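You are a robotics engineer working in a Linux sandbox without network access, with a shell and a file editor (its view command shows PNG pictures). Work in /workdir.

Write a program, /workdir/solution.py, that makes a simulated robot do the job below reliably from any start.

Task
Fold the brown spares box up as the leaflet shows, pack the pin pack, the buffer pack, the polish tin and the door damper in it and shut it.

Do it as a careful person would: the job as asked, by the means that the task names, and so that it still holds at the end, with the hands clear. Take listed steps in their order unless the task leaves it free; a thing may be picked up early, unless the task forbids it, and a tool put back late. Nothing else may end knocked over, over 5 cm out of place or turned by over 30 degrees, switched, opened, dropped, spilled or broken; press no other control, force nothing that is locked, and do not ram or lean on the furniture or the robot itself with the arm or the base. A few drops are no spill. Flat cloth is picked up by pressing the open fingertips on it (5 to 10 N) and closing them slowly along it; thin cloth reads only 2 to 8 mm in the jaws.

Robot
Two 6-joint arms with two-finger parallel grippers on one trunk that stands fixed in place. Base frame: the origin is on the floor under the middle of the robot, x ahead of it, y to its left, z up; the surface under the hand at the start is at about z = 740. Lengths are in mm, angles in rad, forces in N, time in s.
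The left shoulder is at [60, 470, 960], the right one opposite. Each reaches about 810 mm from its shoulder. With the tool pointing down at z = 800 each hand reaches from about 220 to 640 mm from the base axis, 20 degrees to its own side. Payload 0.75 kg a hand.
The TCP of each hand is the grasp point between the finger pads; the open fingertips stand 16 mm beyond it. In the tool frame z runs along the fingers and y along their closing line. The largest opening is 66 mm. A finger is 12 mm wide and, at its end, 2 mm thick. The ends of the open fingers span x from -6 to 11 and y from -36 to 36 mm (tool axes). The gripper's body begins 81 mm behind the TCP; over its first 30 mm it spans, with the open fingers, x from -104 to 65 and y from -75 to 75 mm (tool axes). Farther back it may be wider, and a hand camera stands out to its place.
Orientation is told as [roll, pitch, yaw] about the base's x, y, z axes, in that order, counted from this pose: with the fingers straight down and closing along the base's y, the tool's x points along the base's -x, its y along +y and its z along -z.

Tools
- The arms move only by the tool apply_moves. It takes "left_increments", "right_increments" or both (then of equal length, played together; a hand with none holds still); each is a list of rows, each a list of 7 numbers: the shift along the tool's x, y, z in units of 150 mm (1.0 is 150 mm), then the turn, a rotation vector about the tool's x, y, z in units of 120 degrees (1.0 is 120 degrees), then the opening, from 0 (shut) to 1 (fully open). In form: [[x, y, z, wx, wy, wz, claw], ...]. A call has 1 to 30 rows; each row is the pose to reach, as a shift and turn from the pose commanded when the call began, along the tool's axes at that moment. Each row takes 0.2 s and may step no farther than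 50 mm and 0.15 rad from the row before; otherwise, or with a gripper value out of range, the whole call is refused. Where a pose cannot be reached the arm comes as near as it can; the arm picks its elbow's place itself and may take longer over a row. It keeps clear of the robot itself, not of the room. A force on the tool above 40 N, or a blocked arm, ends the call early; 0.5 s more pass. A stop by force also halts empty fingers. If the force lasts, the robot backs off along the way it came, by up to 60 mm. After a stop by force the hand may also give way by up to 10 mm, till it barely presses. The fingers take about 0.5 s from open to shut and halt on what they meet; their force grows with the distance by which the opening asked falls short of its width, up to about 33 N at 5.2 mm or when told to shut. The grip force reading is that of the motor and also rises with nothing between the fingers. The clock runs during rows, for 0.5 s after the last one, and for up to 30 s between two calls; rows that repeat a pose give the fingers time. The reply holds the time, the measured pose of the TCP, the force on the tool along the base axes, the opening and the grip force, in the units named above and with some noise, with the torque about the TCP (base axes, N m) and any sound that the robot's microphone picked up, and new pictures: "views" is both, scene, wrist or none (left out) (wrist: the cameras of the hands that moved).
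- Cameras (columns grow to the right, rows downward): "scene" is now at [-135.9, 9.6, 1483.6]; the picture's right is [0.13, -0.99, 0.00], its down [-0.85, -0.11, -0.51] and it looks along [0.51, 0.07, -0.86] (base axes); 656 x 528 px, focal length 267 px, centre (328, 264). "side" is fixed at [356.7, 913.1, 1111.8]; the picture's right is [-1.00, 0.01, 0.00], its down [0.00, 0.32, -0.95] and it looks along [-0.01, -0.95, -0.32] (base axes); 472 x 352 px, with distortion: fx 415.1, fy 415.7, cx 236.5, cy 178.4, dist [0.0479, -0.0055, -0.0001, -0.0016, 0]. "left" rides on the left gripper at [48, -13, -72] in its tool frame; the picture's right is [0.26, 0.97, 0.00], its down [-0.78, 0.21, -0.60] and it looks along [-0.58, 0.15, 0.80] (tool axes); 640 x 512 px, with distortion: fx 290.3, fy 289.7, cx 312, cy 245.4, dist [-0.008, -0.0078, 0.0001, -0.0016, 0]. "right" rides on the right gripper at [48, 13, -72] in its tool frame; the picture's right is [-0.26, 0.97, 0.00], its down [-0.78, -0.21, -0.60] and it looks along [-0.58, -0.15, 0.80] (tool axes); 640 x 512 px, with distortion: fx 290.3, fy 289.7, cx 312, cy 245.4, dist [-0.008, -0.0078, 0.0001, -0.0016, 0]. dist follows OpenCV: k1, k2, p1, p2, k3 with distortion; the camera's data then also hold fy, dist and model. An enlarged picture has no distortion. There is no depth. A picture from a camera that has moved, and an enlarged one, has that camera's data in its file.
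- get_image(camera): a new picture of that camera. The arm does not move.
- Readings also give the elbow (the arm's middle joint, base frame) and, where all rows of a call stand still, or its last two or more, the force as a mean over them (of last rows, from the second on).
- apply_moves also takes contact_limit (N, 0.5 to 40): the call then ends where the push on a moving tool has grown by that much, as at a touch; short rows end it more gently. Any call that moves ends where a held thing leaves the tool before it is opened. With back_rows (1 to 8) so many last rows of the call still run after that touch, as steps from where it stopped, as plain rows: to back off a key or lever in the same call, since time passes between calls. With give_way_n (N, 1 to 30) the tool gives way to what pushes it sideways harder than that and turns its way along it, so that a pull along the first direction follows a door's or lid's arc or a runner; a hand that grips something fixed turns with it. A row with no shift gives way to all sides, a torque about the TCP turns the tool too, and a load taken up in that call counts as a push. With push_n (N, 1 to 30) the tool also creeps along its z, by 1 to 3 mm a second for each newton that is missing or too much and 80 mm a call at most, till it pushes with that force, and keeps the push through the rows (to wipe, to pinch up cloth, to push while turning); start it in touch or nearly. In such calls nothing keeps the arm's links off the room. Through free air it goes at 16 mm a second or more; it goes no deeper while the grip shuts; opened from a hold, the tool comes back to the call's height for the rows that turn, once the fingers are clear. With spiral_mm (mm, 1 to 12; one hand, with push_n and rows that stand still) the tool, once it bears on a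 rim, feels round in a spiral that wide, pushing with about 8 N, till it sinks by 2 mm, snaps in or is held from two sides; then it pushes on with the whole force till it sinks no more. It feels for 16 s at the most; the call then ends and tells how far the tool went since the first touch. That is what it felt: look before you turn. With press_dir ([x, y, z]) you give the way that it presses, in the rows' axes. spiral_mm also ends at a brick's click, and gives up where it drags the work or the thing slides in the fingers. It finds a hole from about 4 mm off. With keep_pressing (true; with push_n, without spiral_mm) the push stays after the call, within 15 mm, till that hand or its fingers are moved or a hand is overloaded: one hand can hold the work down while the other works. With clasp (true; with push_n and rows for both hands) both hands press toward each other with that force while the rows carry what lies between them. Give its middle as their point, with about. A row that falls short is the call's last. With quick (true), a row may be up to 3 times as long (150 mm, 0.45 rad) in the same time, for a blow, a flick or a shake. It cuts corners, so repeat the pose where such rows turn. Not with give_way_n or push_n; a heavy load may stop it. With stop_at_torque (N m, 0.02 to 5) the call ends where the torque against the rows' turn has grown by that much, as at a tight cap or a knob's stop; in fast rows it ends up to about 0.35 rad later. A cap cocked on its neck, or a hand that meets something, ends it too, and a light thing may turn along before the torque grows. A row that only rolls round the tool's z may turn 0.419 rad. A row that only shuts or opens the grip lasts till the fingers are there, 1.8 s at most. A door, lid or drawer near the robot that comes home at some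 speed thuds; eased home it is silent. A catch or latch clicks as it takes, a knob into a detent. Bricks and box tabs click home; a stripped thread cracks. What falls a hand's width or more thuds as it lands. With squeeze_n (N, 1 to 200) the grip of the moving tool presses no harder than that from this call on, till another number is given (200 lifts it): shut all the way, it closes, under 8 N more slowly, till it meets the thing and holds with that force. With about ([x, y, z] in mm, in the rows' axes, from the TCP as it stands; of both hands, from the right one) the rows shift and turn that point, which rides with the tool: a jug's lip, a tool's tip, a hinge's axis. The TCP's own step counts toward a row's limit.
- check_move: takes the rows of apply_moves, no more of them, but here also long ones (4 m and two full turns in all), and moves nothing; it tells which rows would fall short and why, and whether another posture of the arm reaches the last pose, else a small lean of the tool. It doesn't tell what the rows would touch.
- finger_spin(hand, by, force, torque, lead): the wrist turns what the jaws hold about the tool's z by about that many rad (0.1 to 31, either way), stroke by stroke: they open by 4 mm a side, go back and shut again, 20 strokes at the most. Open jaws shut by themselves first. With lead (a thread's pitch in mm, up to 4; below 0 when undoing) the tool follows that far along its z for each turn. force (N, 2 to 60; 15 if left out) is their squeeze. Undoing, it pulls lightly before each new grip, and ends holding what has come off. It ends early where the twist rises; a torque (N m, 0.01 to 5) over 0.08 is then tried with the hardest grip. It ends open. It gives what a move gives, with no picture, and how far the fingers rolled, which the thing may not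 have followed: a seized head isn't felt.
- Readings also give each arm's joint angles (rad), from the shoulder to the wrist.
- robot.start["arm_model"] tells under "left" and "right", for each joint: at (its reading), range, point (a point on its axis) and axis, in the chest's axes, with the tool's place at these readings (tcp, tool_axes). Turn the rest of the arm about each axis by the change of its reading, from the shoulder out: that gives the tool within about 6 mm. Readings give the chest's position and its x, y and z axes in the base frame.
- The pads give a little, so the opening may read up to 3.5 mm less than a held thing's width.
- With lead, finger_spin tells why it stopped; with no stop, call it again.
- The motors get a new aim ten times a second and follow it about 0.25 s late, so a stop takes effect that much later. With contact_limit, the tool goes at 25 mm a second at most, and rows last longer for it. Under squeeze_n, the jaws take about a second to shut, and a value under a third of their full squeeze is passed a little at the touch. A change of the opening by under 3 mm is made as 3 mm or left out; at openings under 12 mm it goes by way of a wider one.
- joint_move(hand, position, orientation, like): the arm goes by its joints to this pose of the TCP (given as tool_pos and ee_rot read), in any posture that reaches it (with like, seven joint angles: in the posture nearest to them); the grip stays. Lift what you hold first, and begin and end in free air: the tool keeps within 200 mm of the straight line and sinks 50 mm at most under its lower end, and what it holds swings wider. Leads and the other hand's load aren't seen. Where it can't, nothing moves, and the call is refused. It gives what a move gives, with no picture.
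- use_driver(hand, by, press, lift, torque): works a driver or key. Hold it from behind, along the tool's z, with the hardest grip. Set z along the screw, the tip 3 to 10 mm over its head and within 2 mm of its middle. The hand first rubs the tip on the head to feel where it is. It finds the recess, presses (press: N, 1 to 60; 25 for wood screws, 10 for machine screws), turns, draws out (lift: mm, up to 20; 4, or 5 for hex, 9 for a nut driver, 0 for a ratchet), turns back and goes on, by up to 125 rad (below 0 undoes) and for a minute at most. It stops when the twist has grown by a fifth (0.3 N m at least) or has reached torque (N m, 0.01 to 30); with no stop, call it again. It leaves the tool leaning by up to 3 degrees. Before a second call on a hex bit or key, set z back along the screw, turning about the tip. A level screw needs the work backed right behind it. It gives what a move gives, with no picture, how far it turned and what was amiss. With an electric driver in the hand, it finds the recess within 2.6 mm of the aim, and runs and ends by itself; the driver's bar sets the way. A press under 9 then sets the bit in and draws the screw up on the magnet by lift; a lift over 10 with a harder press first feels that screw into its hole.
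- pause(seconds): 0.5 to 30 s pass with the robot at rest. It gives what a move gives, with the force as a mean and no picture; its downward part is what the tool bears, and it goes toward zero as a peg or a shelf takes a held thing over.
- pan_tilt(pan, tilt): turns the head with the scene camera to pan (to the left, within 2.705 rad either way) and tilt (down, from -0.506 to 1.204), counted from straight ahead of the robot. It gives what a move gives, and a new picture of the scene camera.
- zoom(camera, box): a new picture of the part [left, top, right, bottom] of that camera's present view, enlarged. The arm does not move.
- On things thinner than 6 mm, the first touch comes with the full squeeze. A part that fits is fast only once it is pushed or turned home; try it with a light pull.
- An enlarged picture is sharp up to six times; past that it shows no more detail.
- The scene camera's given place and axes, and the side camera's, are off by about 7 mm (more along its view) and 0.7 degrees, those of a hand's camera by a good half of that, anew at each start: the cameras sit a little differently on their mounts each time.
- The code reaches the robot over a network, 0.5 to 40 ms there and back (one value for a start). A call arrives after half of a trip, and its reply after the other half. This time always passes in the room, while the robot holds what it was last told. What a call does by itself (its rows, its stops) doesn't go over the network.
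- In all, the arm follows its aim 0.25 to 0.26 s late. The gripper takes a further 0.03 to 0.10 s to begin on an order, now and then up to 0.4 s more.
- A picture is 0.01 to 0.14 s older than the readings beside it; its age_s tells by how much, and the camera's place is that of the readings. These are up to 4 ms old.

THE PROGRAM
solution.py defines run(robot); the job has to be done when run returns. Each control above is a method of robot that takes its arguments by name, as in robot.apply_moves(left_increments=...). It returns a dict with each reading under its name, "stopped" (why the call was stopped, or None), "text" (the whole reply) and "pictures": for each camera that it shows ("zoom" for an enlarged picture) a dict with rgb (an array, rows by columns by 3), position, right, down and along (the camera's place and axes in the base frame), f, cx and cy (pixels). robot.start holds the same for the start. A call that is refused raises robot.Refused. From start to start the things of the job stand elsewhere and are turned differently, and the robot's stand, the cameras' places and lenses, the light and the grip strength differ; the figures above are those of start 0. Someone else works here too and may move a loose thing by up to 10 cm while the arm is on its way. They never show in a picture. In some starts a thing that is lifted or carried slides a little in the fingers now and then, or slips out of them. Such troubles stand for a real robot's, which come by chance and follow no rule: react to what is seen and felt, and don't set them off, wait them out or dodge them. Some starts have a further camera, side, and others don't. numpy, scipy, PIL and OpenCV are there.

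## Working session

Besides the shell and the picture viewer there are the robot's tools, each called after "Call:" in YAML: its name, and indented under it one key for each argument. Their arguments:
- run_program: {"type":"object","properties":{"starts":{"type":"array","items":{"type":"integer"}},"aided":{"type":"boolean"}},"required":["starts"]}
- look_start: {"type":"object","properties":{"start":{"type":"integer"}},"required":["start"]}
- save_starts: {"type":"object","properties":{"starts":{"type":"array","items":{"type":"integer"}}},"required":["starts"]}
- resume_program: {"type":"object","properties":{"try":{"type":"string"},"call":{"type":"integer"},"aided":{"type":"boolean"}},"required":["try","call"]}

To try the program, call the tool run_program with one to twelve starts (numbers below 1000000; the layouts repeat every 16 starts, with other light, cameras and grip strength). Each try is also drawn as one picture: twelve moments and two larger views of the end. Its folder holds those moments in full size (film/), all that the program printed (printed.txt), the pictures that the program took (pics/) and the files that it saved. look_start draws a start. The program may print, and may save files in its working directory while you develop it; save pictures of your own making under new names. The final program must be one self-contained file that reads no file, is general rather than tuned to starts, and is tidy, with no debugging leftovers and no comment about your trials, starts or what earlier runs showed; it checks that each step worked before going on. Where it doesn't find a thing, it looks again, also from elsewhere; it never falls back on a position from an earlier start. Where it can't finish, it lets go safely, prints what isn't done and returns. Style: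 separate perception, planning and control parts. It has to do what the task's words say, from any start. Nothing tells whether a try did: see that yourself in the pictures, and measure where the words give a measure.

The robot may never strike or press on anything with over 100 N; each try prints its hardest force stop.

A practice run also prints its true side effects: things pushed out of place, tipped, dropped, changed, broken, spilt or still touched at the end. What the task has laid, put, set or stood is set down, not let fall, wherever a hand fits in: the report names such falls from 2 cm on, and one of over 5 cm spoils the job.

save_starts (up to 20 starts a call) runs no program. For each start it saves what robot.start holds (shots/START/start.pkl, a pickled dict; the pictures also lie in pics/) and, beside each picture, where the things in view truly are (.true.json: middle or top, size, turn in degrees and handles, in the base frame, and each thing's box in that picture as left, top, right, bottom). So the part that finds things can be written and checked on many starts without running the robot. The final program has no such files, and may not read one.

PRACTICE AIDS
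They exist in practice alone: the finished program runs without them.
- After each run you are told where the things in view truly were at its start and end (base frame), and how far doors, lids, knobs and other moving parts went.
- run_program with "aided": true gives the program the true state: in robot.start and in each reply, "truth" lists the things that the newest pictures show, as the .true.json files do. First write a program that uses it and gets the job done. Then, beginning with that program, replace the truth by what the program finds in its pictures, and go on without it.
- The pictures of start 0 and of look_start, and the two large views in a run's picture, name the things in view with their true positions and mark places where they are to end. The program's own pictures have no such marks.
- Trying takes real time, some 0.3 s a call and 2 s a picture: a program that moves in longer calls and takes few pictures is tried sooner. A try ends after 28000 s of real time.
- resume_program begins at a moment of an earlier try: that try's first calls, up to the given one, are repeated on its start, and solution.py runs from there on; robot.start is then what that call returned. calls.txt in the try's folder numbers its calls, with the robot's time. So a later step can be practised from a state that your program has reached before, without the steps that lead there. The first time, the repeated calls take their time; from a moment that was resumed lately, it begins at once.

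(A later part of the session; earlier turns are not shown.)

```bash
cd /workdir && sed -n 1,366p src/e_job.py
```

```text
# ---------------------------------------------------------------- the job

FULL_GRIP, LIGHT_GRIP = 200, 10
# The outer finger's way while it drags a panel up by its edge: d and z in panel lengths, and the share of its push.
LIFT = ((1, 0, 1), (0.95, 0.25, 0.9), (0.83, 0.5, 0.8), (0.62, 0.68, 0.6), (0.35, 0.8, 0.45))
# The inner finger's way while it sets the front wall upright, bends its top over and rolls the inner wall in:
# d, z, the lean, the opening and the push.
UPRIGHT = ((36, 80, 23, 50, (-3, 2)), (2, 94, 23, 60, (-4, 0)))
BEND = ((-16, 95, 23, 60, (-5, -2)), (-30, 87, 26, 58, (-4, -3)))
ROLL = ((-41, 73, 33, 54, (-2, -3)), (-45, 61, 22, 54, (-1, -6)), (-45, 50, 14, 52, (0, -8)),
        (-41, 38, 9, 48, (2, -8)), (-35, 27, 5, 42, (4, -6)), (-28, 17, 2, 36, (4, -4)), (-24, 6, 0, 32, (4, 0)))
# The outer finger's way while it keeps a wall upright that was partly rolled before.
REROLL = ((4, 40, 25, 44, (-2, -2)), (3, 34, 10, 40, (-1, -3)), (3, 26, 0, 39, (0, -3)), (3, 18, 0, 36, (0, -3)),
          (3, 12, 0, 30, (0, -3)), (3, 8, 0, 22, (0, -3)))
# The squeeze, the outward pull and the lift with which the inner wall is pinched, as far as need be.
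PINCH = ((15, 0, 0), (22, 0, 2), (FULL_GRIP, 0, 3), (FULL_GRIP, 8, 3), (FULL_GRIP, 14, 4))
# The lid's angle, and v and z of the finger that keeps the flap in, while the flap passes the front wall.
TUCK = ((66, -63, 86), (70, -63, 77), (74, -63, 69), (78, -65, 62), (81, -69, 60))
LID_HINGES = {"back wall": 92, "lid": 100}, {"flap": 100}


class Job:
    """The steps of the job, and what is known of the table."""

    def __init__(self, robot):
        self.robot = robot
        self.hands = Hands(robot)
        self.left, self.right = self.hands.both
        self.sight = Sight(self.hands)
        self.box = self.room = None
        self.things, self.fallen = {}, set()

    def steps(self):
        return [("find the blank and the things", self.survey),
                ("fold the sides up", self.fold_sides),
                ("fold the ears in", self.fold_ears),
                ("roll the front wall in", self.fold_front),
                ("fold the back wall up", self.fold_back),
                ("pack the things", self.pack),
                ("fold the flap and the wings in", self.fold_lid),
                ("shut the lid", self.shut)]

    def persist(self, done, action, *changed, tries=3):
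        """Repeats an action until a new look shows that it has worked."""
        reason = "it did not work"
        for _ in range(tries):
            if done():
                return
            try:
                action()
            except Trouble as trouble:
                reason = str(trouble)
            self.look(*changed)
        if not done():
            raise Trouble(reason)

    def angle(self, name):
        return self.box.angles[name]

    # Moving about

    def travel(self, aims):
        floor = headroom(self.box) if self.box else lambda p: 0
        self.hands.move({arm: arm.route(*aim[:3], floor) for arm, aim in aims.items()}, step=45, swing=0.14)

    def withdraw(self):
        """Takes both hands out of the camera's way; one after the other, if they hinder each other."""
        hands = self.hands
        for arms in (hands.both, [self.right], [self.left], hands.both, [self.left], [self.right], hands.both):
            try:
                self.park(arms)
            except Trouble:
                continue
            if len(arms) == 2:
                return hands.resync()
        raise Trouble("the hands cannot be taken clear")

    def park(self, arms):
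        hands = self.hands
        hands.relax(*arms)
        holding = {arm: [Aim(w=min(OPEN, arm.width + 14))] for arm in arms if arm.claw < arm.width - 1.5}
        if holding:
            hands.move(holding, rest=2)
        if len(arms) == 1:
            hands.move({arm: [Aim(arm.aim.p + vec(0, 15 * arm.side, 15))] for arm in arms})
        hands.rise(*arms)
        self.travel({arm: Aim(vec(330, 470 * arm.side, TABLE + 260), DOWN) for arm in arms})

    def look(self, *changed):
        """Withdraws the hands and finds the box again; what lies in it has moved along."""
        self.withdraw()
        before, box = self.box, self.sight.follow(self.box, *changed)
        self.things |= {name: thing._replace(p=box.at(*before.local(thing.p)), yaw=thing.yaw + box.yaw - before.yaw)
                        for name, thing in self.things.items() if within_walls(before, thing.p)}
        self.box = box

    def view_from(self, arm, p, R, w=OPEN):
        self.travel({arm: Aim(p, R, w)})
        self.hands.move({arm: [Aim()]}, rest=1)
        return self.sight.from_hand(arm)

    def press(self, arm, point, R, force):
        """Holds the card down with the shut fingertips."""
        self.travel({arm: Aim(point + Z * 70, R, 0)})
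        self.sight.confirm(self.box)
        self.hands.move({arm: [Aim(point + Z * 12)]})
        self.touch_down({arm: point}, force)

    def touch_down(self, points, force):
        self.hands.settle(*points, within=2)
        self.hands.move({arm: [Aim(p), Aim(F=-4 * Z)] for arm, p in points.items()}, step=4, rest=2)
        for arm in points:
            self.hands.bear(arm, force)

    # Looking round

    def survey(self):
        self.withdraw()
        for pan, tilt in ((0, 0.95), (0, 0.95), (0.25, 1.05), (-0.25, 1.05)):
            try:
                return self.take_bearings(pan, tilt)
            except Trouble as trouble:
                reason = str(trouble)
                self.withdraw()
        raise Trouble(reason)

    def take_bearings(self, pan, tilt):
        """Uses the flat blank as a target that ties both arms and all cameras together."""
        sight = self.sight
        sight.turn_head(pan, tilt)
        before = sight.search(FLAT.placed(400, -60, 180))
        sight.register(before, before)
        views = []
        for arm in self.hands.both:
            for p, R in viewpoints(arm, before.at(0, 60)):
                self.travel({arm: Aim(p, R, OPEN)})
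                self.hands.move({arm: [Aim()]}, rest=1)
                picture = sight.snapshot(arm)
                views.append((arm, arm.q, picture))
            sight.balance(arm.name, [picture for taker, _, picture in views if taker is arm])
            self.withdraw()
        sight.confirm(before)
        errors, blank = calibrate(views, before)
        sight.register(blank, before)
        for arm in self.hands.both:
            arm.errors = errors[arm.name]
            arm.rebase()
        self.box, self.room = blank, Room(sight.table(), blank)
        self.find(KINDS)

    def find(self, wanted=()):
        """Brings the things' places up to date, and searches with the hands for a wanted one that is hidden."""
        seen = find_things(self.sight.table(), self.room)
        if any(name not in seen for name in wanted):
            seen |= find_things(self.sight.close_up(self.box, ["base"], 70), self.room)
        for arm in self.hands.both:
            if all(name in seen for name in wanted):
                break
            for p, R in lookouts(arm, self.room):
                seen = find_things(self.view_from(arm, p, R), self.room, least_white=1.2) | seen
                if all(name in seen for name in wanted):
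                    break
            self.withdraw()
        self.things |= seen
        for name in wanted:
            if name not in self.things:
                raise Trouble(f"the {name} is not to be seen")
            if name not in seen:
                self.recover(name, self.things[name].p)

    def others(self, name):
        return [thing for other, thing in self.things.items() if other != name]

    def obstacles(self, name):
        """The shapes of the other things and of the walls."""
        walls = ("near side", "far side", "front wall", "inner wall") if self.box.locked else ()
        return [other.footprint() for other in self.others(name)] + [self.box.corners(wall) for wall in walls]

    def hemmed_in(self, name):
        thing = self.things[name]
        turns = range(0, 180, 15) if thing.round else [thing.yaw]
        return min(crowding(thing._replace(yaw=yaw), self.obstacles(name)) for yaw in turns) > 12

    def packed(self, name):
        return self.box.locked and name not in self.fallen and lies_inside(self.box, self.things[name])

    def loose(self):
        """The things that are not in the box."""
        return {name: thing for name, thing in self.things.items() if not within_walls(self.box, thing.p)}

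    # Moving the box and the things

    def bring(self, station):
        """Clears the way and brings the box to where the hands can do a step."""
        for _ in range(9):
            goal = station_goal(self.box, self.room, STATIONS[station])
            needed = needed_area(self.box, goal or self.box)
            if self.loose():
                self.find()
            in_the_way = [name for name, thing in self.loose().items()
                          if (needed & PLAN.cover([thing.footprint()])).any()]
            if not goal and not in_the_way:
                return self.box
            with suppress(Trouble):
                if in_the_way:
                    self.set_aside(min(in_the_way, key=self.hemmed_in), needed)
                elif self.box.locked:
                    self.tow(goal)
                else:
                    self.drag(goal)
            self.look()
        raise Trouble("the box could not be brought within reach")

    def drag(self, goal):
        """Slides the blank under the fingertips of both hands."""
        box, force = self.box, 9
        stage, spots = plan_drag(self.hands.both, self.room, box, goal)
        starts = {arm: box.at(*spot, CARD / 2) for arm, (spot, _) in spots.items()}
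        self.travel({arm: Aim(starts[arm] + Z * 70, R, 0) for arm, (_, R) in spots.items()})
        self.sight.confirm(box)
        self.hands.move({arm: [Aim(p + Z * 12)] for arm, p in starts.items()})
        self.touch_down(starts, force)
        count = int(max(norm(stage.at(*spot) - box.at(*spot)) for spot, _ in spots.values()) / 8) + 2
        paths = {}
        for arm, (spot, _) in spots.items():
            way = [between(box, stage, share).at(*spot) - box.at(*spot) for share in np.linspace(0, 1, count)]
            paths[arm] = [Aim(arm.aim.p + shift, F=force * (0.55 * unit(step + 1e-6 * X) - Z))
                          for shift, step in zip(way, np.gradient(way, axis=0))]
        self.hands.move(paths, step=10, rest=2)

    def tow(self, goal):
        """Slides the box by its front wall."""
        hands, arm, box = self.hands, self.left, self.box

        def axes(end, tilt):
            return frame(-Z - end.U * tan(tilt), -end.V)

        tilt = max(least_tilt(arm, [end.at(0, -78.2, z) for z in (32, 90)], lambda tilt: axes(end, tilt))
                   for end in (box, goal))
        self.travel({arm: Aim(box.at(0, -78.2, 90), axes(box, tilt), 30)})
        self.sight.confirm(box)
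        hands.settle(arm, within=2)
        hands.move({arm: [Aim(box.at(0, -78.2, 34))]})
        hands.settle(arm, within=2)
        if not 4 < hands.grip(arm, FULL_GRIP) < 14:
            raise Trouble("the fingers missed the front wall")
        hands.move({arm: [Aim(goal.at(0, -78.2, 34), axes(goal, tilt))]}, step=14)
        hands.move({arm: [Aim(w=44)]}, rest=2)

    def set_aside(self, name, needed):
        """Carries a thing to a free place or, if neither hand can take it, draws it nearer."""
        thing, others = self.things[name], self.others(name)
        for arm in self.hands.both:
            plan = plan_carry(arm, self.room, thing, self.obstacles(name),
                              list(places_aside(arm, self.room, thing, others, needed)), 60)
            if plan:
                return self.carry(arm, name, *plan)
        return self.slide(*plan_draw(self.hands.both, self.room, self.box, thing, others), 6)

    def carry(self, arm, name, take, lay, place):
        """Takes a thing that lies flat and sets it down at a place."""
        hands, thing, others = self.hands, self.things[name], self.others(name)
        opening = min(OPEN, thing.kind.width + 24)
        picture = self.view_from(arm, arm.within_reach(thing.p + Z * 80, take), take, opening)
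        seen = (find_again(picture, self.room, thing, others)
                or find_again(self.sight.zoom([thing.p]), self.room, thing, others))
        if not seen:
            self.withdraw()
            self.find([name])
            if norm(self.things[name].p - thing.p) < 10:
                self.recover(name, thing.p)
            raise Trouble(f"the {name} has moved")
        take = turn(Z, seen.yaw - thing.yaw) @ take
        depth = Z * (GRIP_HEIGHT + max(0, abs(take[2, 1]) * opening / 2 - 4))
        try:
            self.take_hold(arm, name, seen.p + depth + Z * CARD * within_walls(self.box, seen.p), take)
            self.convey(arm, thing.kind, place.p + depth, lay, depth[2])
        except Trouble:
            self.fallen.add(name)
            self.recover(name, arm.pose()[0])
            raise
        hands.move({arm: [Aim(w=min(OPEN, arm.width + 10))]}, rest=3)
        self.things[name] = place
        self.fallen.discard(name)
        hands.rise(arm, height=TABLE + 85)

    def take_hold(self, arm, name, point, R):
        hands = self.hands
        hands.move({arm: [Aim(point + Z * 25, R)]})
        self.arrive(arm)
        hands.move({arm: [Aim(point)]}, step=10)
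        self.arrive(arm)
        if abs(hands.grip(arm, LIGHT_GRIP) - KINDS[name].width) > 9:
            raise Trouble(f"the fingers missed the {name}")

    def arrive(self, arm):
        if arm.pose()[0][2] > arm.aim.p[2] + 8:
            raise Trouble("something is in the way of the fingers")
        self.hands.settle(arm, within=1.5)

    def convey(self, arm, kind, goal, R, depth):
        """Carries what reaches so deep below the fingertips and rests it at the goal, or else wherever it is."""
        hands = self.hands
        try:
            hands.move({arm: carry_way(arm, self.box, kind, goal, R, depth)}, step=40, swing=0.14)
            hands.move({arm: [Aim(goal + Z * 8)]}, step=12)
            hands.settle(arm, within=1.5)
            hands.move({arm: [Aim(goal - Z * 1.5)]}, step=4, rest=1)
        except Trouble as trouble:
            if not isinstance(trouble, Slip):
                hands.move({arm: [Aim(vec(*arm.aim.p[:2], TABLE + depth))]}, step=8, contact_limit=12)
            raise

    def recover(self, name, near):
        """Finds a thing that has fallen near a point, and nudges it until it lies flat with room for the fingers."""
        for _ in range(6):
            self.look()
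            self.find()
            tumbled = self.inspect(name, near)
            self.things[name] = tumbled.seen_from_above()
            if tumbled.flat and not self.hemmed_in(name):
                return
            near = tumbled.p
            with suppress(Trouble):
                near = self.nudge(name, tumbled)
        raise Trouble(f"the {name} cannot be laid flat")

    def inspect(self, name, near):
        """How a thing lies, from the head and from several sides."""
        sight, kind, others = self.sight, KINDS[name], self.others(name)
        for reach in (80, 80, 400):
            guess, score = best_match(sight.table(), self.room, kind, near, (reach, reach), others)
            spot = vec(*(guess.p if score > 0.45 else near)[:2], TABLE + 25)
            arm = self.left if spot[1] > -60 else self.right
            pictures = [sight.zoom([spot - 70, spot + 70]),
                        *(self.view_from(arm, p, R) for p, R in closer_views(arm, self.room, spot))]
            self.withdraw()
            tumbled = (fit_flat(pictures, self.room, kind, spot, others)
                       or fit_tumbled(pictures, self.box, kind, spot, others))
            if tumbled:
                return tumbled
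        raise Trouble(f"the {name} is not to be seen")

    def nudge(self, name, tumbled):
        """Moves a thing along with a fingertip, so that it lies down if it stands or leans; tells where to."""
        arm = self.left if tumbled.p[1] > -60 else self.right
        start, end, force = plan_nudge(self.room, self.box, tumbled, self.obstacles(name))
        ahead, way = level(start - arm.shoulder), level(end - start)
        R = stance(arm, [start, end, start + Z * 70], ahead, 0, way * np.copysign(1, way @ cross(Z, ahead)))
        self.slide(arm, start, end, R, force)
        return end

    def slide(self, arm, start, end, R, force):
        """Moves the shut fingertips along a level way, while they press down with this force."""
        hands, push = self.hands, force * (level(end - start) / 2 - Z)
        self.travel({arm: Aim(arm.within_reach(vec(*start[:2], TABLE + 115), R), R, 0)})
        hands.move({arm: [Aim(start + Z * 2 * force)]})
        self.arrive(arm)
        if force:
            self.touch_down({arm: start}, force)
        hands.move({arm: [Aim(vec(*end[:2], arm.aim.p[2]), F=push)]}, step=4, rest=1)

    # Folding
```

```bash
cd /workdir && sed -n 1,318p src/d_plan.py
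```

```text
# ---------------------------------------------------------------- planning

# How far above a thing's underside the fingertips take it.
GRIP_HEIGHT = 7.5
# The greatest tilt at which a fingertip takes along what it presses on.
CLINGING_TILT = 43
# The robot's own plate, and the outermost points of a hand in its axes, counted from the fingertips.
PLATE_EDGE, PLATE_TOP = 178, 845
HAND = np.array([(x, y * s, z - back) for s in (1, -1) for back in (0, 45) for x, y, z in
                 ((-106, 30, -112), (63, 25, -97), (25, 75, -97), (-25, 75, -97))], float)
HAND_FACES = ConvexHull([ZERO, *HAND]).equations

# Where the base is to lie for a step: its y, its best, least and greatest x, how far the table must reach in
# towards the robot from its middle, and how far out a hand needs room beside which v.
Station = namedtuple("Station", "y best least most support room v")
STATIONS = {"far side": Station(-65, 350, 320, 378, 58, 187, 0),
            "near side": Station(-65, 402, 393, 470, 162, 0, 0),
            "near ears": Station(-65, 398, 385, 470, 58, 0, 0),
            "far ears": Station(-65, 388, 330, 412, 58, 190, 0),
            "walls": Station(-65, 390, 330, 425, 58, 0, 0),
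            "left packs": Station(40, 365, 335, 385, 58, 0, 0),
            "right packs": Station(-65, 390, 335, 430, 58, 0, 0),
            "flap": Station(125, 385, 368, 400, 58, 0, 0),
            "far wing": Station(125, 385, 335, 400, 58, 174, 225),
            "near wing": Station(125, 385, 368, 460, 150, 0, 0),
            "lid": Station(45, 385, 340, 400, 58, 0, 0)}


def unhindered(arm, room, p, R, spare):
    """Whether the hand is clear of the robot's plate and of what stands on the table, with play left in the joints."""
    hull = p + HAND @ R.T
    if np.any((hull[:, 0] < PLATE_EDGE) & (hull[:, 2] < PLATE_TOP)):
        return False
    if room and room.to_standing[PLAN.index(hull - np.outer(hull[:, 2] - TABLE, X / 4))].min() < 6:
        return False
    q = arm.posture(p, R)
    return bool(np.all((q > arm.chain.limits[0] + 0.15) & (q < arm.chain.limits[1] - spare)))


def workable(arm, room, p, R, reach=REACH):
    return arm.reaches(p, R, reach) and unhindered(arm, room, p, R, 0.06)


def brushes(p, R, points):
    """Whether a hand with shut fingers comes too near to any of the points."""
    return np.any(np.max((points - p) @ R @ HAND_FACES[:, :3].T + HAND_FACES[:, 3], axis=1) < 10)


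def least_tilt(arm, points, axes, least=0):
    """The least tilt at which the tool, turned as axes(tilt) tells, reaches all the points."""
    for tilt in range(least, 50):
        if all(arm.reaches(p, axes(tilt)) for p in points):
            return tilt
    raise Trouble(f"the {arm.name} hand does not reach the card")


def stance(arm, points, toward, least, across=None):
    """Axes for pressing on the points with fingers that point down and, as far as need be, in a direction."""
    outward = max((p - arm.shoulder for p in points), key=norm)
    for share, tilt in product((0, 0.2, 0.4, 0.7, 1), range(least, 46)):
        heading = level(toward * (1 - share) + level(outward) * share)
        R = frame(heading * tan(tilt) - Z, cross(Z, heading) if across is None else across)
        if all(arm.reaches(p, R) for p in points):
            return R
    raise Trouble(f"the {arm.name} hand does not reach the card")


def headroom(box):
    """For each place of the fingertips, the height at which the hand clears the box."""
    points = box.edges()[0]

    def floor(p):
        apart = np.linalg.norm(points[:, :2] - p[:2], axis=1)
        return np.max(points[:, 2] + np.interp(apart, (55, 130, 180), (22, -60, -300)))

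    return floor


def viewpoints(arm, target):
    """Poses from which a hand's camera sees the target at many turns and tilts of the wrist."""
    ahead = level(target - arm.shoulder)
    sight, camera = unit(vec(-0.5, 0.15 * arm.side, 0.85)), vec(48, -13 * arm.side, -72) - TIP
    for roll, tilt, lean, distance in ((-130, 35, 0, 240), (-90, 10, -15, 240), (-60, 30, 25, 300),
                                       (-20, -10, -20, 230), (20, -10, 20, 330), (60, 30, -25, 300),
                                       (90, 10, 15, 240), (130, 35, 0, 240)):
        R = turn(cross(ahead, Z), tilt) @ turn(ahead, lean) @ turn(Z, roll) @ frame(-Z, cross(Z, ahead))
        p = np.clip(target - R @ (sight * distance + camera), (270, -900, TABLE + 110), (430, 900, 1200))
        inward = level(vec(330, 235 * arm.side, 0) - p)
        for shift in range(0, 400, 10):
            if workable(arm, None, p + inward * shift, R, 575):
                yield p + inward * shift, R
                break


def lookouts(arm, room):
    """Poses from which a hand's camera searches its half of the table."""
    for y, roll in product((330, 130), (60, 150, -120)):
        p, R = vec(345, y * arm.side, TABLE + 200), turn(Z, roll * -arm.side) @ DOWN
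        if workable(arm, room, p, R):
            yield p, R


def station_goal(box, room, station):
    """Where to bring the box for a step, or None if it lies well."""
    model = box.placed(0, station.y, 180)
    points = [*model.edges()[0][::3], *(model.at(-station.room, station.v + v) for v in range(-100, 101, 20))]
    most = min(station.most, *(room.depth(y) - x - 6 for x, y, _ in points))
    least = min(most - 6, max(station.least, room.edge + station.support))
    if least - 4 < box.p[0] < most + 4 and abs(box.p[1] - station.y) < 16 and abs(wrap(box.yaw - 180)) < 3.5:
        return None
    return box.placed(min(max(station.best, least + 4), most - 3), station.y, 180)


def between(box, goal, share):
    return box.placed(*(box.p + (goal.p - box.p) * share)[:2], box.yaw + wrap(goal.yaw - box.yaw) * share)


def footprint(*boxes):
    return PLAN.cover([box.corners(name) for box in boxes for name in PANELS])


def needed_area(box, goal):
    """The cells that the box sweeps on its way to the goal, and those that the fingers need round it there."""
    swept = footprint(*[between(box, goal, share) for share in np.linspace(0, 1, 12)])
    return (PLAN.distance(swept & ~footprint(box)) < 12) | (PLAN.distance(footprint(goal)) < 28)


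def drag_spots(arm, room, box, goal):
    """Where this hand can press on the flat parts of the blank to drag it, the best first."""
    front = (-155, -110, -30) if box.angles["front wall"] < 10 else (-10,)
    spots = product(front if arm.side > 0 else (175, 250, 107), (0, -65, 65))
    for v, u in sorted(spots, key=lambda spot: abs(spot[1])):
        points = [end.at(u, v, CARD / 2) for end in (box, goal)]
        farthest = max(points, key=lambda p: norm(p - arm.shoulder))
        for toward in (level(farthest - arm.shoulder), -Y * arm.side):
            try:
                R = stance(arm, [*points, *(p + 60 * Z for p in points)], toward, 5)
            except Trouble:
                continue
            if all(p[0] > room.edge + 12 and workable(arm, room, p, R) and arm.posture(p, R)[4] > 0.25 for p in points):
                yield (u, v), R


def plan_drag(arms, room, box, goal):
    """As much of the way as can be done in one go, with each hand's spot and axes."""
    most = min(1, 25 / max(abs(wrap(goal.yaw - box.yaw)), 1))
    for needed, share in product((2, 1), (most, most / 2, most / 4)):
        stage = between(box, goal, share)
        spots = {arm: spot for arm in arms if (spot := next(drag_spots(arm, room, box, stage), None))}
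        if len(spots) >= needed:
            return stage, spots
    raise Trouble("the blank is out of reach")


def gap(one, other):
    """The distance between two convex shapes on the table, below 0 where they overlap."""
    directions = np.array([polar(1, angle) for angle in range(0, 360, 5)]).T
    return np.max((one[:, :2] @ directions).min(0) - (other[:, :2] @ directions).max(0))


def tool_for(thing, pitch, roll=0):
    """Axes for holding a thing across its width."""
    return turn(Z, thing.yaw) @ turn(Y, pitch) @ turn(X, roll) @ DOWN


def grip_point(thing):
    return thing.p + Z * GRIP_HEIGHT


def askew(thing, other):
    return 0 if thing.round else abs(wrap(2 * (other.yaw - thing.yaw))) / 2


def crowding(thing, obstacles):
    """By how much these shapes are in the way of the open fingers that take a thing across its width."""
    fingers = thing._replace(kind=thing.kind._replace(length=0)).shape(22, thing.kind.width + 46)
    return sum(max(0, 4 - gap(fingers, shape)) for shape in obstacles)


def grasps(arm, room, thing, obstacles):
    """The ways to take a thing, the best first: its heading in the hand, the pitch and the roll."""
    def cost(option):
        held, pitch, roll = option
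        awkward = abs(wrap(held.yaw - bearing(thing.p - arm.shoulder)))
        return abs(pitch) + 2.5 * abs(roll) + 2 * askew(thing, held) + 3 * crowding(held, obstacles) + awkward / 60

    turned = [held for by in range(0, 360, 15) if askew(thing, held := thing._replace(yaw=thing.yaw + by)) < 31]
    for held, pitch, roll in sorted(product(turned, range(-36, 37, 6), [0] if thing.round else range(-30, 31, 6)),
                                    key=cost):
        if workable(arm, room, grip_point(thing), tool_for(held, pitch, roll), 592):
            yield held, pitch, roll


def plan_carry(arm, room, thing, obstacles, places, steepest):
    """The tool's axes for taking a thing and for setting it at one of the places, and that place; or None."""
    for held, pitch, roll in grasps(arm, room, thing, obstacles):
        if max(abs(pitch), 2 * abs(roll), 2 * askew(thing, held)) > steepest + 1:
            continue
        take = tool_for(held, pitch, roll)
        for place in places:
            turns = [place._replace(yaw=place.yaw + by) for by in (0, 180)]
            for laid in sorted(turns, key=lambda option: abs(wrap(option.yaw - held.yaw))):
                if all(workable(arm, room, grip_point(laid) + Z * up, tool_for(laid, pitch), 592) for up in (0, 75)):
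                    return take, tool_for(laid, pitch), laid
    return None


def places_aside(arm, room, thing, others, needed):
    """Free places on the table, away from the work, where this hand easily takes the thing again."""
    apart = np.hypot(PLAN.x - arm.shoulder[0], PLAN.y - arm.shoulder[1])
    crowd = np.minimum(PLAN.distance(PLAN.cover([other.footprint() for other in others])), 70)
    clear = PLAN.distance(needed) > max(45, thing.kind.span / 2 + 15)
    good = (clear & (room.to_rim > 45) & (room.to_standing > 90) & (crowd > 48)
            & (PLAN.x > 295) & (apart < 560) & ((PLAN.y > 215) if arm.side > 0 else (PLAN.y < -500)))
    cost = np.linalg.norm(PLAN.points - thing.p, axis=2) - 6 * crowd
    for p in PLAN.points[good][np.argsort(cost[good])][:200:40]:
        yield Thing(thing.kind, p, bearing(p - arm.shoulder))


def carry_way(arm, box, kind, goal, R, depth):
    """Aims that take what reaches so deep below the fingertips to above the goal, no higher than need be."""
    over_box, low = headroom(box), 34 + depth

    def floor(p):
        return max(over_box(p) - GRIP_HEIGHT + depth, TABLE + low)

    def raised(p):
        return vec(*p[:2], floor(p))

    lifted = copy(arm)
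    lifted.aim = arm.aim._replace(p=arm.within_reach(raised(arm.aim.p), arm.aim.R))
    lift = [Aim(p) for p in np.linspace(arm.aim.p, lifted.aim.p, 4)[1:]]
    u, v, _ = box.local(goal)
    if not (within_walls(box, goal) and box.local(arm.aim.p)[1] < -110):
        return lift + lifted.route(raised(goal), R, floor=floor)
    # Straight over the front wall and down behind it, so that it passes over nothing that is packed.
    behind = min(v, kind.length / 2 - 60)
    return [*lift, *lifted.route(raised(box.at(u, -135)), R, floor=floor), Aim(raised(box.at(u, behind))),
            Aim(box.at(u, min(v, behind + 15), low)), Aim(box.at(u, v, low))]


def closer_views(arm, room, near):
    """Poses from which a hand's camera sees what lies near a point from several sides."""
    for shift in (-70, 0, 70):
        point = near + Z * 100 + cross(Z, level(near - arm.shoulder)) * shift
        R = stance(arm, [point], level(near - arm.shoulder), 0)
        if workable(arm, room, point, R, 592):
            yield point, R


def plan_nudge(room, box, tumbled, obstacles):
    """A fingertip's way to free room and its push: from behind a thing that leans, else on its top."""
    kind, p, R = tumbled
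    to_card = PLAN.distance(PLAN.cover([box.corners(name) for name in PANELS if name != "base"]))
    free = np.minimum.reduce([room.to_rim, to_card, PLAN.distance(PLAN.cover(obstacles))]).clip(0, 40)
    leans = 0.3 < abs(R[2, 2]) < 0.88

    def behind(way):
        return p - way * (np.max((p - tumbled.body()) @ way) + 7)

    def merit(way):
        ahead = np.mean([free[PLAN.index(p + way * d)] for d in (15, 30, 45, 60)])
        if leans:
            return ahead + 4 * min(10, *to_card[PLAN.index(np.linspace(behind(way), p + way * 25, 9))])
        return ahead + 12 * abs(way @ R[:, 2])

    way = max((turn(Z, angle) @ X for angle in range(0, 360, 15)), key=merit)
    if leans:
        return behind(way), p + way * 25, 0
    height = np.min(vec(kind.length, kind.width, kind.height) / 2 / np.maximum(np.abs(R[2]), 0.01))
    top = p + Z * height + way * max(0, 9 - to_card[PLAN.index(p)])
    return top, top + way * 40, 7


def plan_draw(arms, room, box, thing, others):
    """The hand, its way and its axes for drawing a thing within reach by its top; lengthwise, lest it roll over."""
    kind, arm = thing.kind, min(arms, key=lambda arm: norm(thing.p - arm.shoulder))
    inward, along = level(arm.shoulder - thing.p), turn(Z, thing.yaw) @ X
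    edge = thing.p + along * (along @ inward) * (kind.length - kind.width) / 2 + inward * kind.width / 2
    bodies = [other.body() for other in others]
    free = np.minimum(PLAN.distance(footprint(box)), room.to_standing + 10)
    points = np.vstack([box.edges()[0], *bodies])
    ways = [turn(Z, by) @ inward * length for length, by in product((50, 25), (0, 20, -20, 40, -40, 60, -60))]
    for behind, way, tilt in product(range(23, 10, -1), ways, range(31, CLINGING_TILT + 1, 4)):
        top, R = edge - inward * behind + Z * (kind.height + 4), frame(-inward * tan(tilt) - Z, cross(inward, Z))
        drawn = thing._replace(p=thing.p + way).footprint()
        if (askew(thing, thing._replace(yaw=bearing(way))) > (31 if behind < 23 else 90)
                or free[PLAN.index(drawn)].min() < 12 or any(gap(drawn, body) < 8 for body in bodies)):
            continue
        if all(norm(arm.to_wrist(p, R)) < 594 and unhindered(arm, room, p, R, 0.015) and not brushes(p, R, points)
               for p in (top, top + Z * 14, top + way)):
            return arm, top, top + way, R
    raise Trouble("a thing lies out of reach")


def within_walls(box, p):
    u, v, _ = box.local(p)
    return box.locked and abs(u) < 96 and abs(v) < 78


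def lies_inside(box, thing):
    """Whether a thing lies in the box, clear of where the wings and the flap come down."""
    u, v, _ = np.array([box.local(p) for p in thing.shape(thing.kind.length, thing.kind.width)]).T
    return np.abs(u).max() < 84 and v.min() > -67 and v.max() < 78


def places_inside(box, thing, others):
    """The thing's own place in the box or, if another thing is in the way, the nearest free ones."""
    u0, v0, heading = thing.kind.place
    options = [(u0, v0, heading), *product(range(-42, 43, 14), range(-34, 43, 15), (0, 90))]
    places = [Thing(thing.kind, box.at(u, v, CARD), box.yaw + 90 + by)
              for u, v, by in sorted(options, key=lambda option: np.hypot(option[0] - u0, option[1] - v0))]
    return [place for place in places if lies_inside(box, place)
            and all(gap(place.footprint(), other.footprint()) > 2 for other in others)][:1]
```

```bash
cd /workdir && sed -n 270,396p src/b_sight.py; sed -n 625,668p src/e_job.py; sed -n 808,825p src/e_job.py
```

```text
    return unpack(x)


class Room:
    """The table top: its near edge, and how far it is from each place to the rim and to what stands on it."""

    def __init__(self, picture, blank):
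        rgb = PLAN.view(picture, picture.colours)
        off_card = PLAN.distance(PLAN.cover([blank.corners(name) for name in PANELS]))
        ratio = np.nan_to_num(rgb / np.nanmedian(rgb[(off_card > 12) & (off_card < 60)], 0))
        light = ratio.mean(2)
        grey = (light > 0.68) & (light < 1.24) & (np.ptp(ratio, axis=2) < 0.17 * light)
        parts = ndimage.label(ndimage.binary_opening(grey, np.ones((5, 5))))[0]
        table = np.isin(parts, parts[(off_card < 20) & (parts > 0)])
        self.edge = np.percentile([PLAN.x[column, 0].min() for column in table.T if column.sum() > 40], 20)
        table |= (off_card < 10) & (PLAN.x >= self.edge)
        parts = ndimage.label(PLAN.cover([PLAN.points[table]]) & (light > 1.24) & (off_card > 4))[0]
        large = np.flatnonzero(np.bincount(parts.ravel())[1:] > 400) + 1
        self.standing = PLAN.cover([PLAN.points[parts == part] for part in large])
        table = ndimage.binary_fill_holes(ndimage.grey_closing(np.uint8(table), size=(25, 25))) & ~self.standing
        self.to_rim, self.to_standing = PLAN.distance(~table), PLAN.distance(self.standing)
        self.searched = np.logical_or.accumulate(table[::-1])[::-1]

    def depth(self, y):
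        """How far out the table is clear."""
        return np.min(PLAN.x[:, 0], where=self.standing[:, PLAN.index((0, y, 0))[1]], initial=PLAN.x.max())


def thing_evidence(picture, grid, colour, others):
    """For each cell, from -1 to 1: how much it looks like a part of a thing of that colour, or of its white label."""
    red, green, blue = cv2.split(grid.view(picture, picture.colours))
    known = np.isfinite(green) & ~grid.cover([picture.cast(other.body(6), grid.z) for other in others])
    if not known.any():
        return np.zeros(known.shape)
    ground = cv2.medianBlur(np.uint8(np.where(known, green, np.median(green[known]))), int(50 / grid.size) * 2 + 1)
    white = (green > 1.2 * ground) & (excess(red, blue) < 0.14)
    masks = {"red": excess(red, green) > 0.2,
             "green": (excess(green, red) > 0.06) & (excess(green, blue) > 0.03),
             "blue": (excess(blue, red) > 0.14) & (excess(blue, green) > 0.06)}

    def close_to(mask):
        return cv2.blur(np.float32(mask), (int(56 / grid.size),) * 2) > 0.02

    if colour == "white":
        part = white
        for label in {"green", "blue"} - {other.kind.colour for other in others}:
            part = part & ~close_to(masks[label])
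    else:
        part = masks[colour] | white & close_to(masks[colour])
        known |= masks[colour]
    return ndimage.grey_closing(2.0 * part - 1, size=int(6 / grid.size) * 2 + 1) * known


def thing_pattern(picture, thing, size):
    """What a thing's top and the ground about it should add to the score, as this camera sees them."""
    kind = thing.kind
    base, top = thing.shape(kind.length - size, kind.width - size), thing.p + Z * kind.height
    grid = Grid(top, 66, 66, size)
    face, body = (grid.cover([picture.cast(np.vstack([base + Z * kind.height, base + Z * low]), top[2])])
                  for low in (kind.height - kind.band, 0))
    around = (grid.distance(body) <= 6) & ~body
    return face / face.sum() - 0.5 * around / around.sum()


def best_match(picture, room, kind, centre, reach, others=()):
    """The likeliest pose of a thing that lies flat within reach of a point, and its score, which is 1.5 at most."""
    thing = Thing(kind, vec(*picture.p[:2], TABLE), 0)
    grid, yaws = Grid(vec(*centre[:2], TABLE + kind.height), *reach, 3), range(0, 180, 15)
    for _ in range(2):
        evidence = thing_evidence(picture, grid, kind.colour, others)
        behind = picture.cast(grid.points, TABLE)
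        over_table = room.searched[PLAN.index(grid.points)] & room.searched[PLAN.index(behind)]
        patterns = {yaw: thing_pattern(picture, thing._replace(yaw=yaw), grid.size)
                    for yaw in ([0] if thing.round else yaws)}
        score, p, yaw = grid.match(np.where(over_table, evidence, np.minimum(evidence, 0)), patterns)
        thing = Thing(kind, vec(*p[:2], TABLE), yaw)
        grid, yaws = Grid(p, 75, 75, 1), range(yaw - 22, yaw + 23, 2)
    return thing, score


def find_things(picture, room, least_white=0.7):
    """Those of the things that the picture shows."""
    found = {}
    for name, kind in KINDS.items():
        thing, score = best_match(picture, room, kind, (430, -80), (330, 640), found.values())
        if score > (least_white if kind.colour == "white" else 0.7):
            found[name] = thing
    return found


def find_again(picture, room, thing, others):
    """The exact pose of a thing that lies about where it is expected, or None."""
    seen, score = best_match(picture, room, thing.kind, thing.p, (60, 60), others)
    twist = 0 if thing.round else wrap(2 * (seen.yaw - thing.yaw)) / 2
    if score > 0.9 and norm(seen.p - thing.p) < 14 and abs(twist) < 14:
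        return seen._replace(yaw=thing.yaw + twist)


def fit_flat(pictures, room, kind, near, others):
    """The pose of a thing near a point, if the pictures agree that it lies flat; or None."""
    matches = [best_match(picture, room, kind, near, (60, 60), others) for picture in pictures]
    good = [thing for thing, score in matches if score > 0.9]
    if len(good) >= 3 and np.ptp([thing.p for thing in good], axis=0).max() < 6:
        return Tumbled(kind, good[0].p + Z * kind.height / 2, turn(Z, good[0].yaw))


def fit_tumbled(pictures, box, kind, near, others):
    """The pose of a thing that lies anyhow near a point, from what it covers in several pictures; or None."""
    grid, views = Grid(near, 120, 120, 2), []
    for picture in pictures:
        evidence = thing_evidence(picture, grid, kind.colour, others)
        walls = grid.cover([picture.cast(box.corners(name), grid.z) for name in PANELS if box.angles[name] > 60])
        views.append((picture, np.where(walls, np.maximum(evidence, -0.3), evidence)))
    coloured = kind._replace(height=kind.band or kind.height)

    def posed(x):
        return Tumbled(coloured, near + x[:3], to_matrix(x[3:]))

    def misfit(x):
        body = posed(x).body()
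        return -sum(evidence[grid.cover([picture.cast(body, grid.z)])].sum() for picture, evidence in views)

    fit = differential_evolution(misfit, [(-50, 50)] * 2 + [(-20, 35)] + [(-1.6, 1.6)] * 3,
                                 popsize=12, maxiter=120, tol=0.003, seed=0, polish=False)
    return posed(fit.x)._replace(kind=kind) if -fit.fun * grid.size ** 2 > 900 else None


                   step=12, rest=rest)
        hands.move({arm: [cut.aim(*polar(radius + more, a), lean) for more, a, lean in
                          ((13, 80, 22), (11, 65, 30), (8, 50, 35), (18, 38, 40), (290 - radius, 35, 40))]})

    # Packing

    def pack(self):
        self.find(KINDS)
        reason, troubles = "it did not work", Counter()
        for _ in range(4 * len(KINDS)):
            waiting = [name for name in KINDS if not self.packed(name)]
            if not waiting:
                return
            chosen = min(waiting, key=lambda name: (troubles[name] // 3, self.turn_of(name)))
            try:
                self.pack_one(chosen)
            except Trouble as trouble:
                reason = str(trouble)
                troubles[chosen] += 1
            self.look()
            self.find(KINDS)
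        raise Trouble(reason)

    def turn_of(self, name):
        """First what lies amiss in the box, then what the right hand has to take; the back row before the front."""
        return name in self.loose(), self.hemmed_in(name), self.left_takes(name), -KINDS[name].place[1]

    def left_takes(self, name):
        thing = self.things[name]
        return thing.p[1] > -20 or next(grasps(self.right, self.room, thing, []), None) is None

    def pack_one(self, name):
        arm = self.left if self.left_takes(name) else self.right
        box = self.bring(arm.name + " packs")
        thing = self.things[name]
        plan = plan_carry(arm, self.room, thing, self.obstacles(name), places_inside(box, thing, self.others(name)),
                          24 if arm.side > 0 else 48)
        if plan:
            self.carry(arm, name, *plan)
        else:
            self.set_aside(name, needed_area(box, box))

    # The lid

        hands.move({arm: [cut.aim(10, 50, 8), cut.aim(10, 80, 8)]}, step=6)
        self.let_go_of_lid()


def run(robot):
    job = Job(robot)
    steps = job.steps()
    for number, (_, step) in enumerate(steps):
        try:
            step()
        except (Trouble, robot.Refused) as trouble:
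            print(f"Stopped: {trouble}. Not done: {', '.join(name for name, _ in steps[number:])}.")
            try:
                job.withdraw()
            except (Trouble, robot.Refused):
                print("The hands could not be taken clear.")
            return
    print("The box is folded, packed and shut.")
```

```bash
cd /workdir && cat dev/build.sh; cat dev/hook_slide.py; cat dev/offline.py; ls runs/143_start261 | head -30; ls state | tail -20; sed -n 397,473p src/b_sight.py
```

```text
#!/bin/bash
# build.sh final | build.sh LAST [trace function names] [trace panel names,comma separated]
cd /workdir; cat src/[a-e]_*.py > solution.py
if [ "$1" != final ]; then cat dev/tail.py >> solution.py; echo "STATES='$STATES'.split(); SPLIT=${SPLIT:-1}; TRACE_V=${TV:--100}; LOUD=${LOUD:-0}; LAST=${1:-7}; TRACE='$2'.split(); TRACE_PANELS=[n for n in '$3'.split(',') if n]" >> solution.py; echo "HOOK = r'''$HOOK'''" >> solution.py; fi
python3 -c "import ast;ast.parse(open('solution.py').read())" && wc -l solution.py
exec(open('/workdir/dev/hook_261.py').read(), globals(), locals())
def _slid(job, r, arm, start, end, R, force):
    job.sight.zoom([start - 50, start + 50]); t = SPY.truth['door damper']
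    print('   #%d slid' % SPY.n, arm.name, start, end, 'tilt %.0f' % np.degrees(np.arccos(-R[2, 2])), 'tip', arm.pose()[0], 'F', arm.force, t['centre'], t['yaw'], t.get('tilt'))
_wrap(Job, 'slide', after=_slid)
_wrap(Job, 'touch_down', after=lambda job, r, points, force: print('   down', *[(a.pose()[0], a.force, '%.3f' % a.q[1]) for a in points]))
import json, pickle, glob, numpy as np
from PIL import Image
exec(''.join(open(f).read() for f in sorted(glob.glob('/workdir/src/[a-e]_*.py'))))
np.set_printoptions(precision=1, suppress=True, linewidth=220)
class Run:
    """pictures of a final-build run, registered on the flat blank at its true start pose"""
    def __init__(self, run, x, y, yaw):
        self.dir = f'/workdir/runs/{run}/pics/'
        fs = sorted(glob.glob(self.dir + '*.png'), key=lambda f: int(f.split('/')[-1].split('_')[0]))
        self.names = [f.split('/')[-1][:-4] for f in fs]
        self.tint = table_tint([Picture(self.data([n for n in self.names if 'scene' in n][1]))])
        P = Picture(self.data([n for n in self.names if 'zoom' in n][1]), None, self.tint)
        blank = FLAT.placed(x, y, yaw)
        self.place = camera_place(P, blank, align(P, blank, ON_TABLE, (24, 16, 10, 6, 4, 3))[0], (25, 16, 10, 6, 4, 3, 3))
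    def data(self, name):
        j = json.load(open(self.dir + name + '.json')); j['rgb'] = np.array(Image.open(self.dir + name + '.png').convert('RGB')); return j
    def pic(self, n):
        return Picture(self.data('%03d_zoom' % n), self.place, self.tint)
calls.txt
film
film.png
follow0422.pkl
follow0435.pkl
follow0452.pkl
follow0467.pkl
follow0482.pkl
follow0497.pkl
follow0508.pkl
follow0523.pkl
follow0534.pkl
follow0549.pkl
follow0564.pkl
follow0579.pkl
follow0594.pkl
follow0609.pkl
follow0624.pkl
follow0652.pkl
follow0672.pkl
follow0683.pkl
follow0698.pkl
follow0713.pkl
follow0728.pkl
follow0743.pkl
follow0758.pkl
follow0773.pkl
follow0784.pkl
follow0799.pkl
follow0814.pkl
9_1050.1.pkl
9_106.3.pkl
9_1122.3.pkl
9_1168.0.pkl
9_1252.2.pkl
9_1253.2.pkl
9_307.8.pkl
9_377.9.pkl
9_465.4.pkl
9_466.4.pkl
9_502.9.pkl
9_540.6.pkl
9_596.6.pkl
9_633.3.pkl
9_703.8.pkl
9_771.5.pkl
9_827.8.pkl
9_974.1.pkl
9_975.1.pkl
ears.pkl
class Sight:
    """Takes pictures with the head's camera and those of the hands, and follows the box in them."""

    TABLE_CORNERS = [vec(x, y, TABLE) for x in (150, 700) for y in (-560, 480)]

    def __init__(self, hands):
        self.hands, self.robot = hands, hands.robot
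        self.overview = self.place = None
        self.tints = {}

    def balance(self, camera, pictures):
        """Takes a camera's colour cast out of these pictures and out of those to come."""
        self.tints[camera] = table_tint(pictures)
        for picture in pictures:
            picture.rgb /= self.tints[camera]

    def turn_head(self, pan, tilt):
        self.overview = Picture(self.hands.take(self.robot.pan_tilt(pan=pan, tilt=tilt))["pictures"]["scene"])
        self.place = None
        self.balance("scene", [self.overview])

    def register(self, blank, seen):
        """Takes the head's camera to be where it must be for the flat blank to lie as given rather than as seen."""
        self.place = camera_place(self.close_up(seen, margin=45), blank, seen, (25, 16, 10, 6, 4, 3, 3))
        if not self.place:
            raise Trouble("the head's camera does not make out the blank")
        self.overview.p, self.overview.R = self.place

    def zoom(self, points):
        pixels, size = self.overview.project(points), vec(*self.overview.rgb.shape[1::-1])
        half = size / 2 * np.clip(np.max(np.ptp(pixels, axis=0) / size), 1 / 6, 1)
        middle = np.clip((pixels.min(0) + pixels.max(0)) / 2, half, size - half)
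        reply = self.robot.zoom(camera="scene", box=np.r_[middle - half, middle + half].astype(int).tolist())
        return Picture(self.hands.take(reply)["pictures"]["zoom"], self.place, self.tints["scene"])

    def table(self):
        return self.zoom(self.TABLE_CORNERS)

    def close_up(self, box, names=PANELS, margin=25):
        corners = np.vstack([box.corners(name) for name in names])
        return self.zoom(np.vstack([corners + margin * (X + Y), corners - margin * (X + Y)]))

    def snapshot(self, arm, tint=1):
        return Picture(self.hands.take(self.robot.get_image(camera=arm.name))["pictures"][arm.name], tint=tint)

    def from_hand(self, arm):
        picture = self.snapshot(arm, self.tints[arm.name])
        picture.p, picture.R = arm.camera(picture, arm.q, arm.errors)
        return picture

    def search(self, box):
        picture = self.table()
        box = search_box(picture, box, range(0, 360, 4))
        return align(picture, box, ON_TABLE, (12, 8, 5, 4, 3))[0]

    def follow(self, box, *changed):
        """The box as it is now; changed gives sets of hinges that may have moved, with their greatest angles."""
        changed = [hinges for hinges in changed if all(map(box.moves, hinges))]
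        for _ in range(3):
            picture = self.close_up(box.folded({name: 0 for hinges in changed for name in hinges}))
            seen = align(picture, box, ON_TABLE, (24, 16, 10, 6, 4, 3))[0]
            for hinges in changed:
                seen = read_hinges(picture, seen, hinges)
            bent = [name for name in PANELS
                    if abs(seen.angles[name]) > 4 and any(name in group for group in (SAGGING, *changed))]
            seen, fitting, share = align(picture, seen, ON_TABLE, (8, 5, 4, 3), bent)
            if fitting > 60 and share > 0.55:
                return seen
            box = self.search(box)
        raise Trouble("the box is not to be seen")

    def confirm(self, box, hinges=(), within=8):
        """Makes sure that the box has not been moved while the hands were on their way; tells its exact place."""
        seen, fitting, share = align(self.close_up(box), box, ON_TABLE, (12, 8, 5, 3), hinges)
        if share < 0.4 or (fitting > 40 and norm(seen.p - box.p) + 2 * abs(wrap(seen.yaw - box.yaw)) > within):
            raise Trouble("the box has moved")
        return seen if fitting > 40 else box
```

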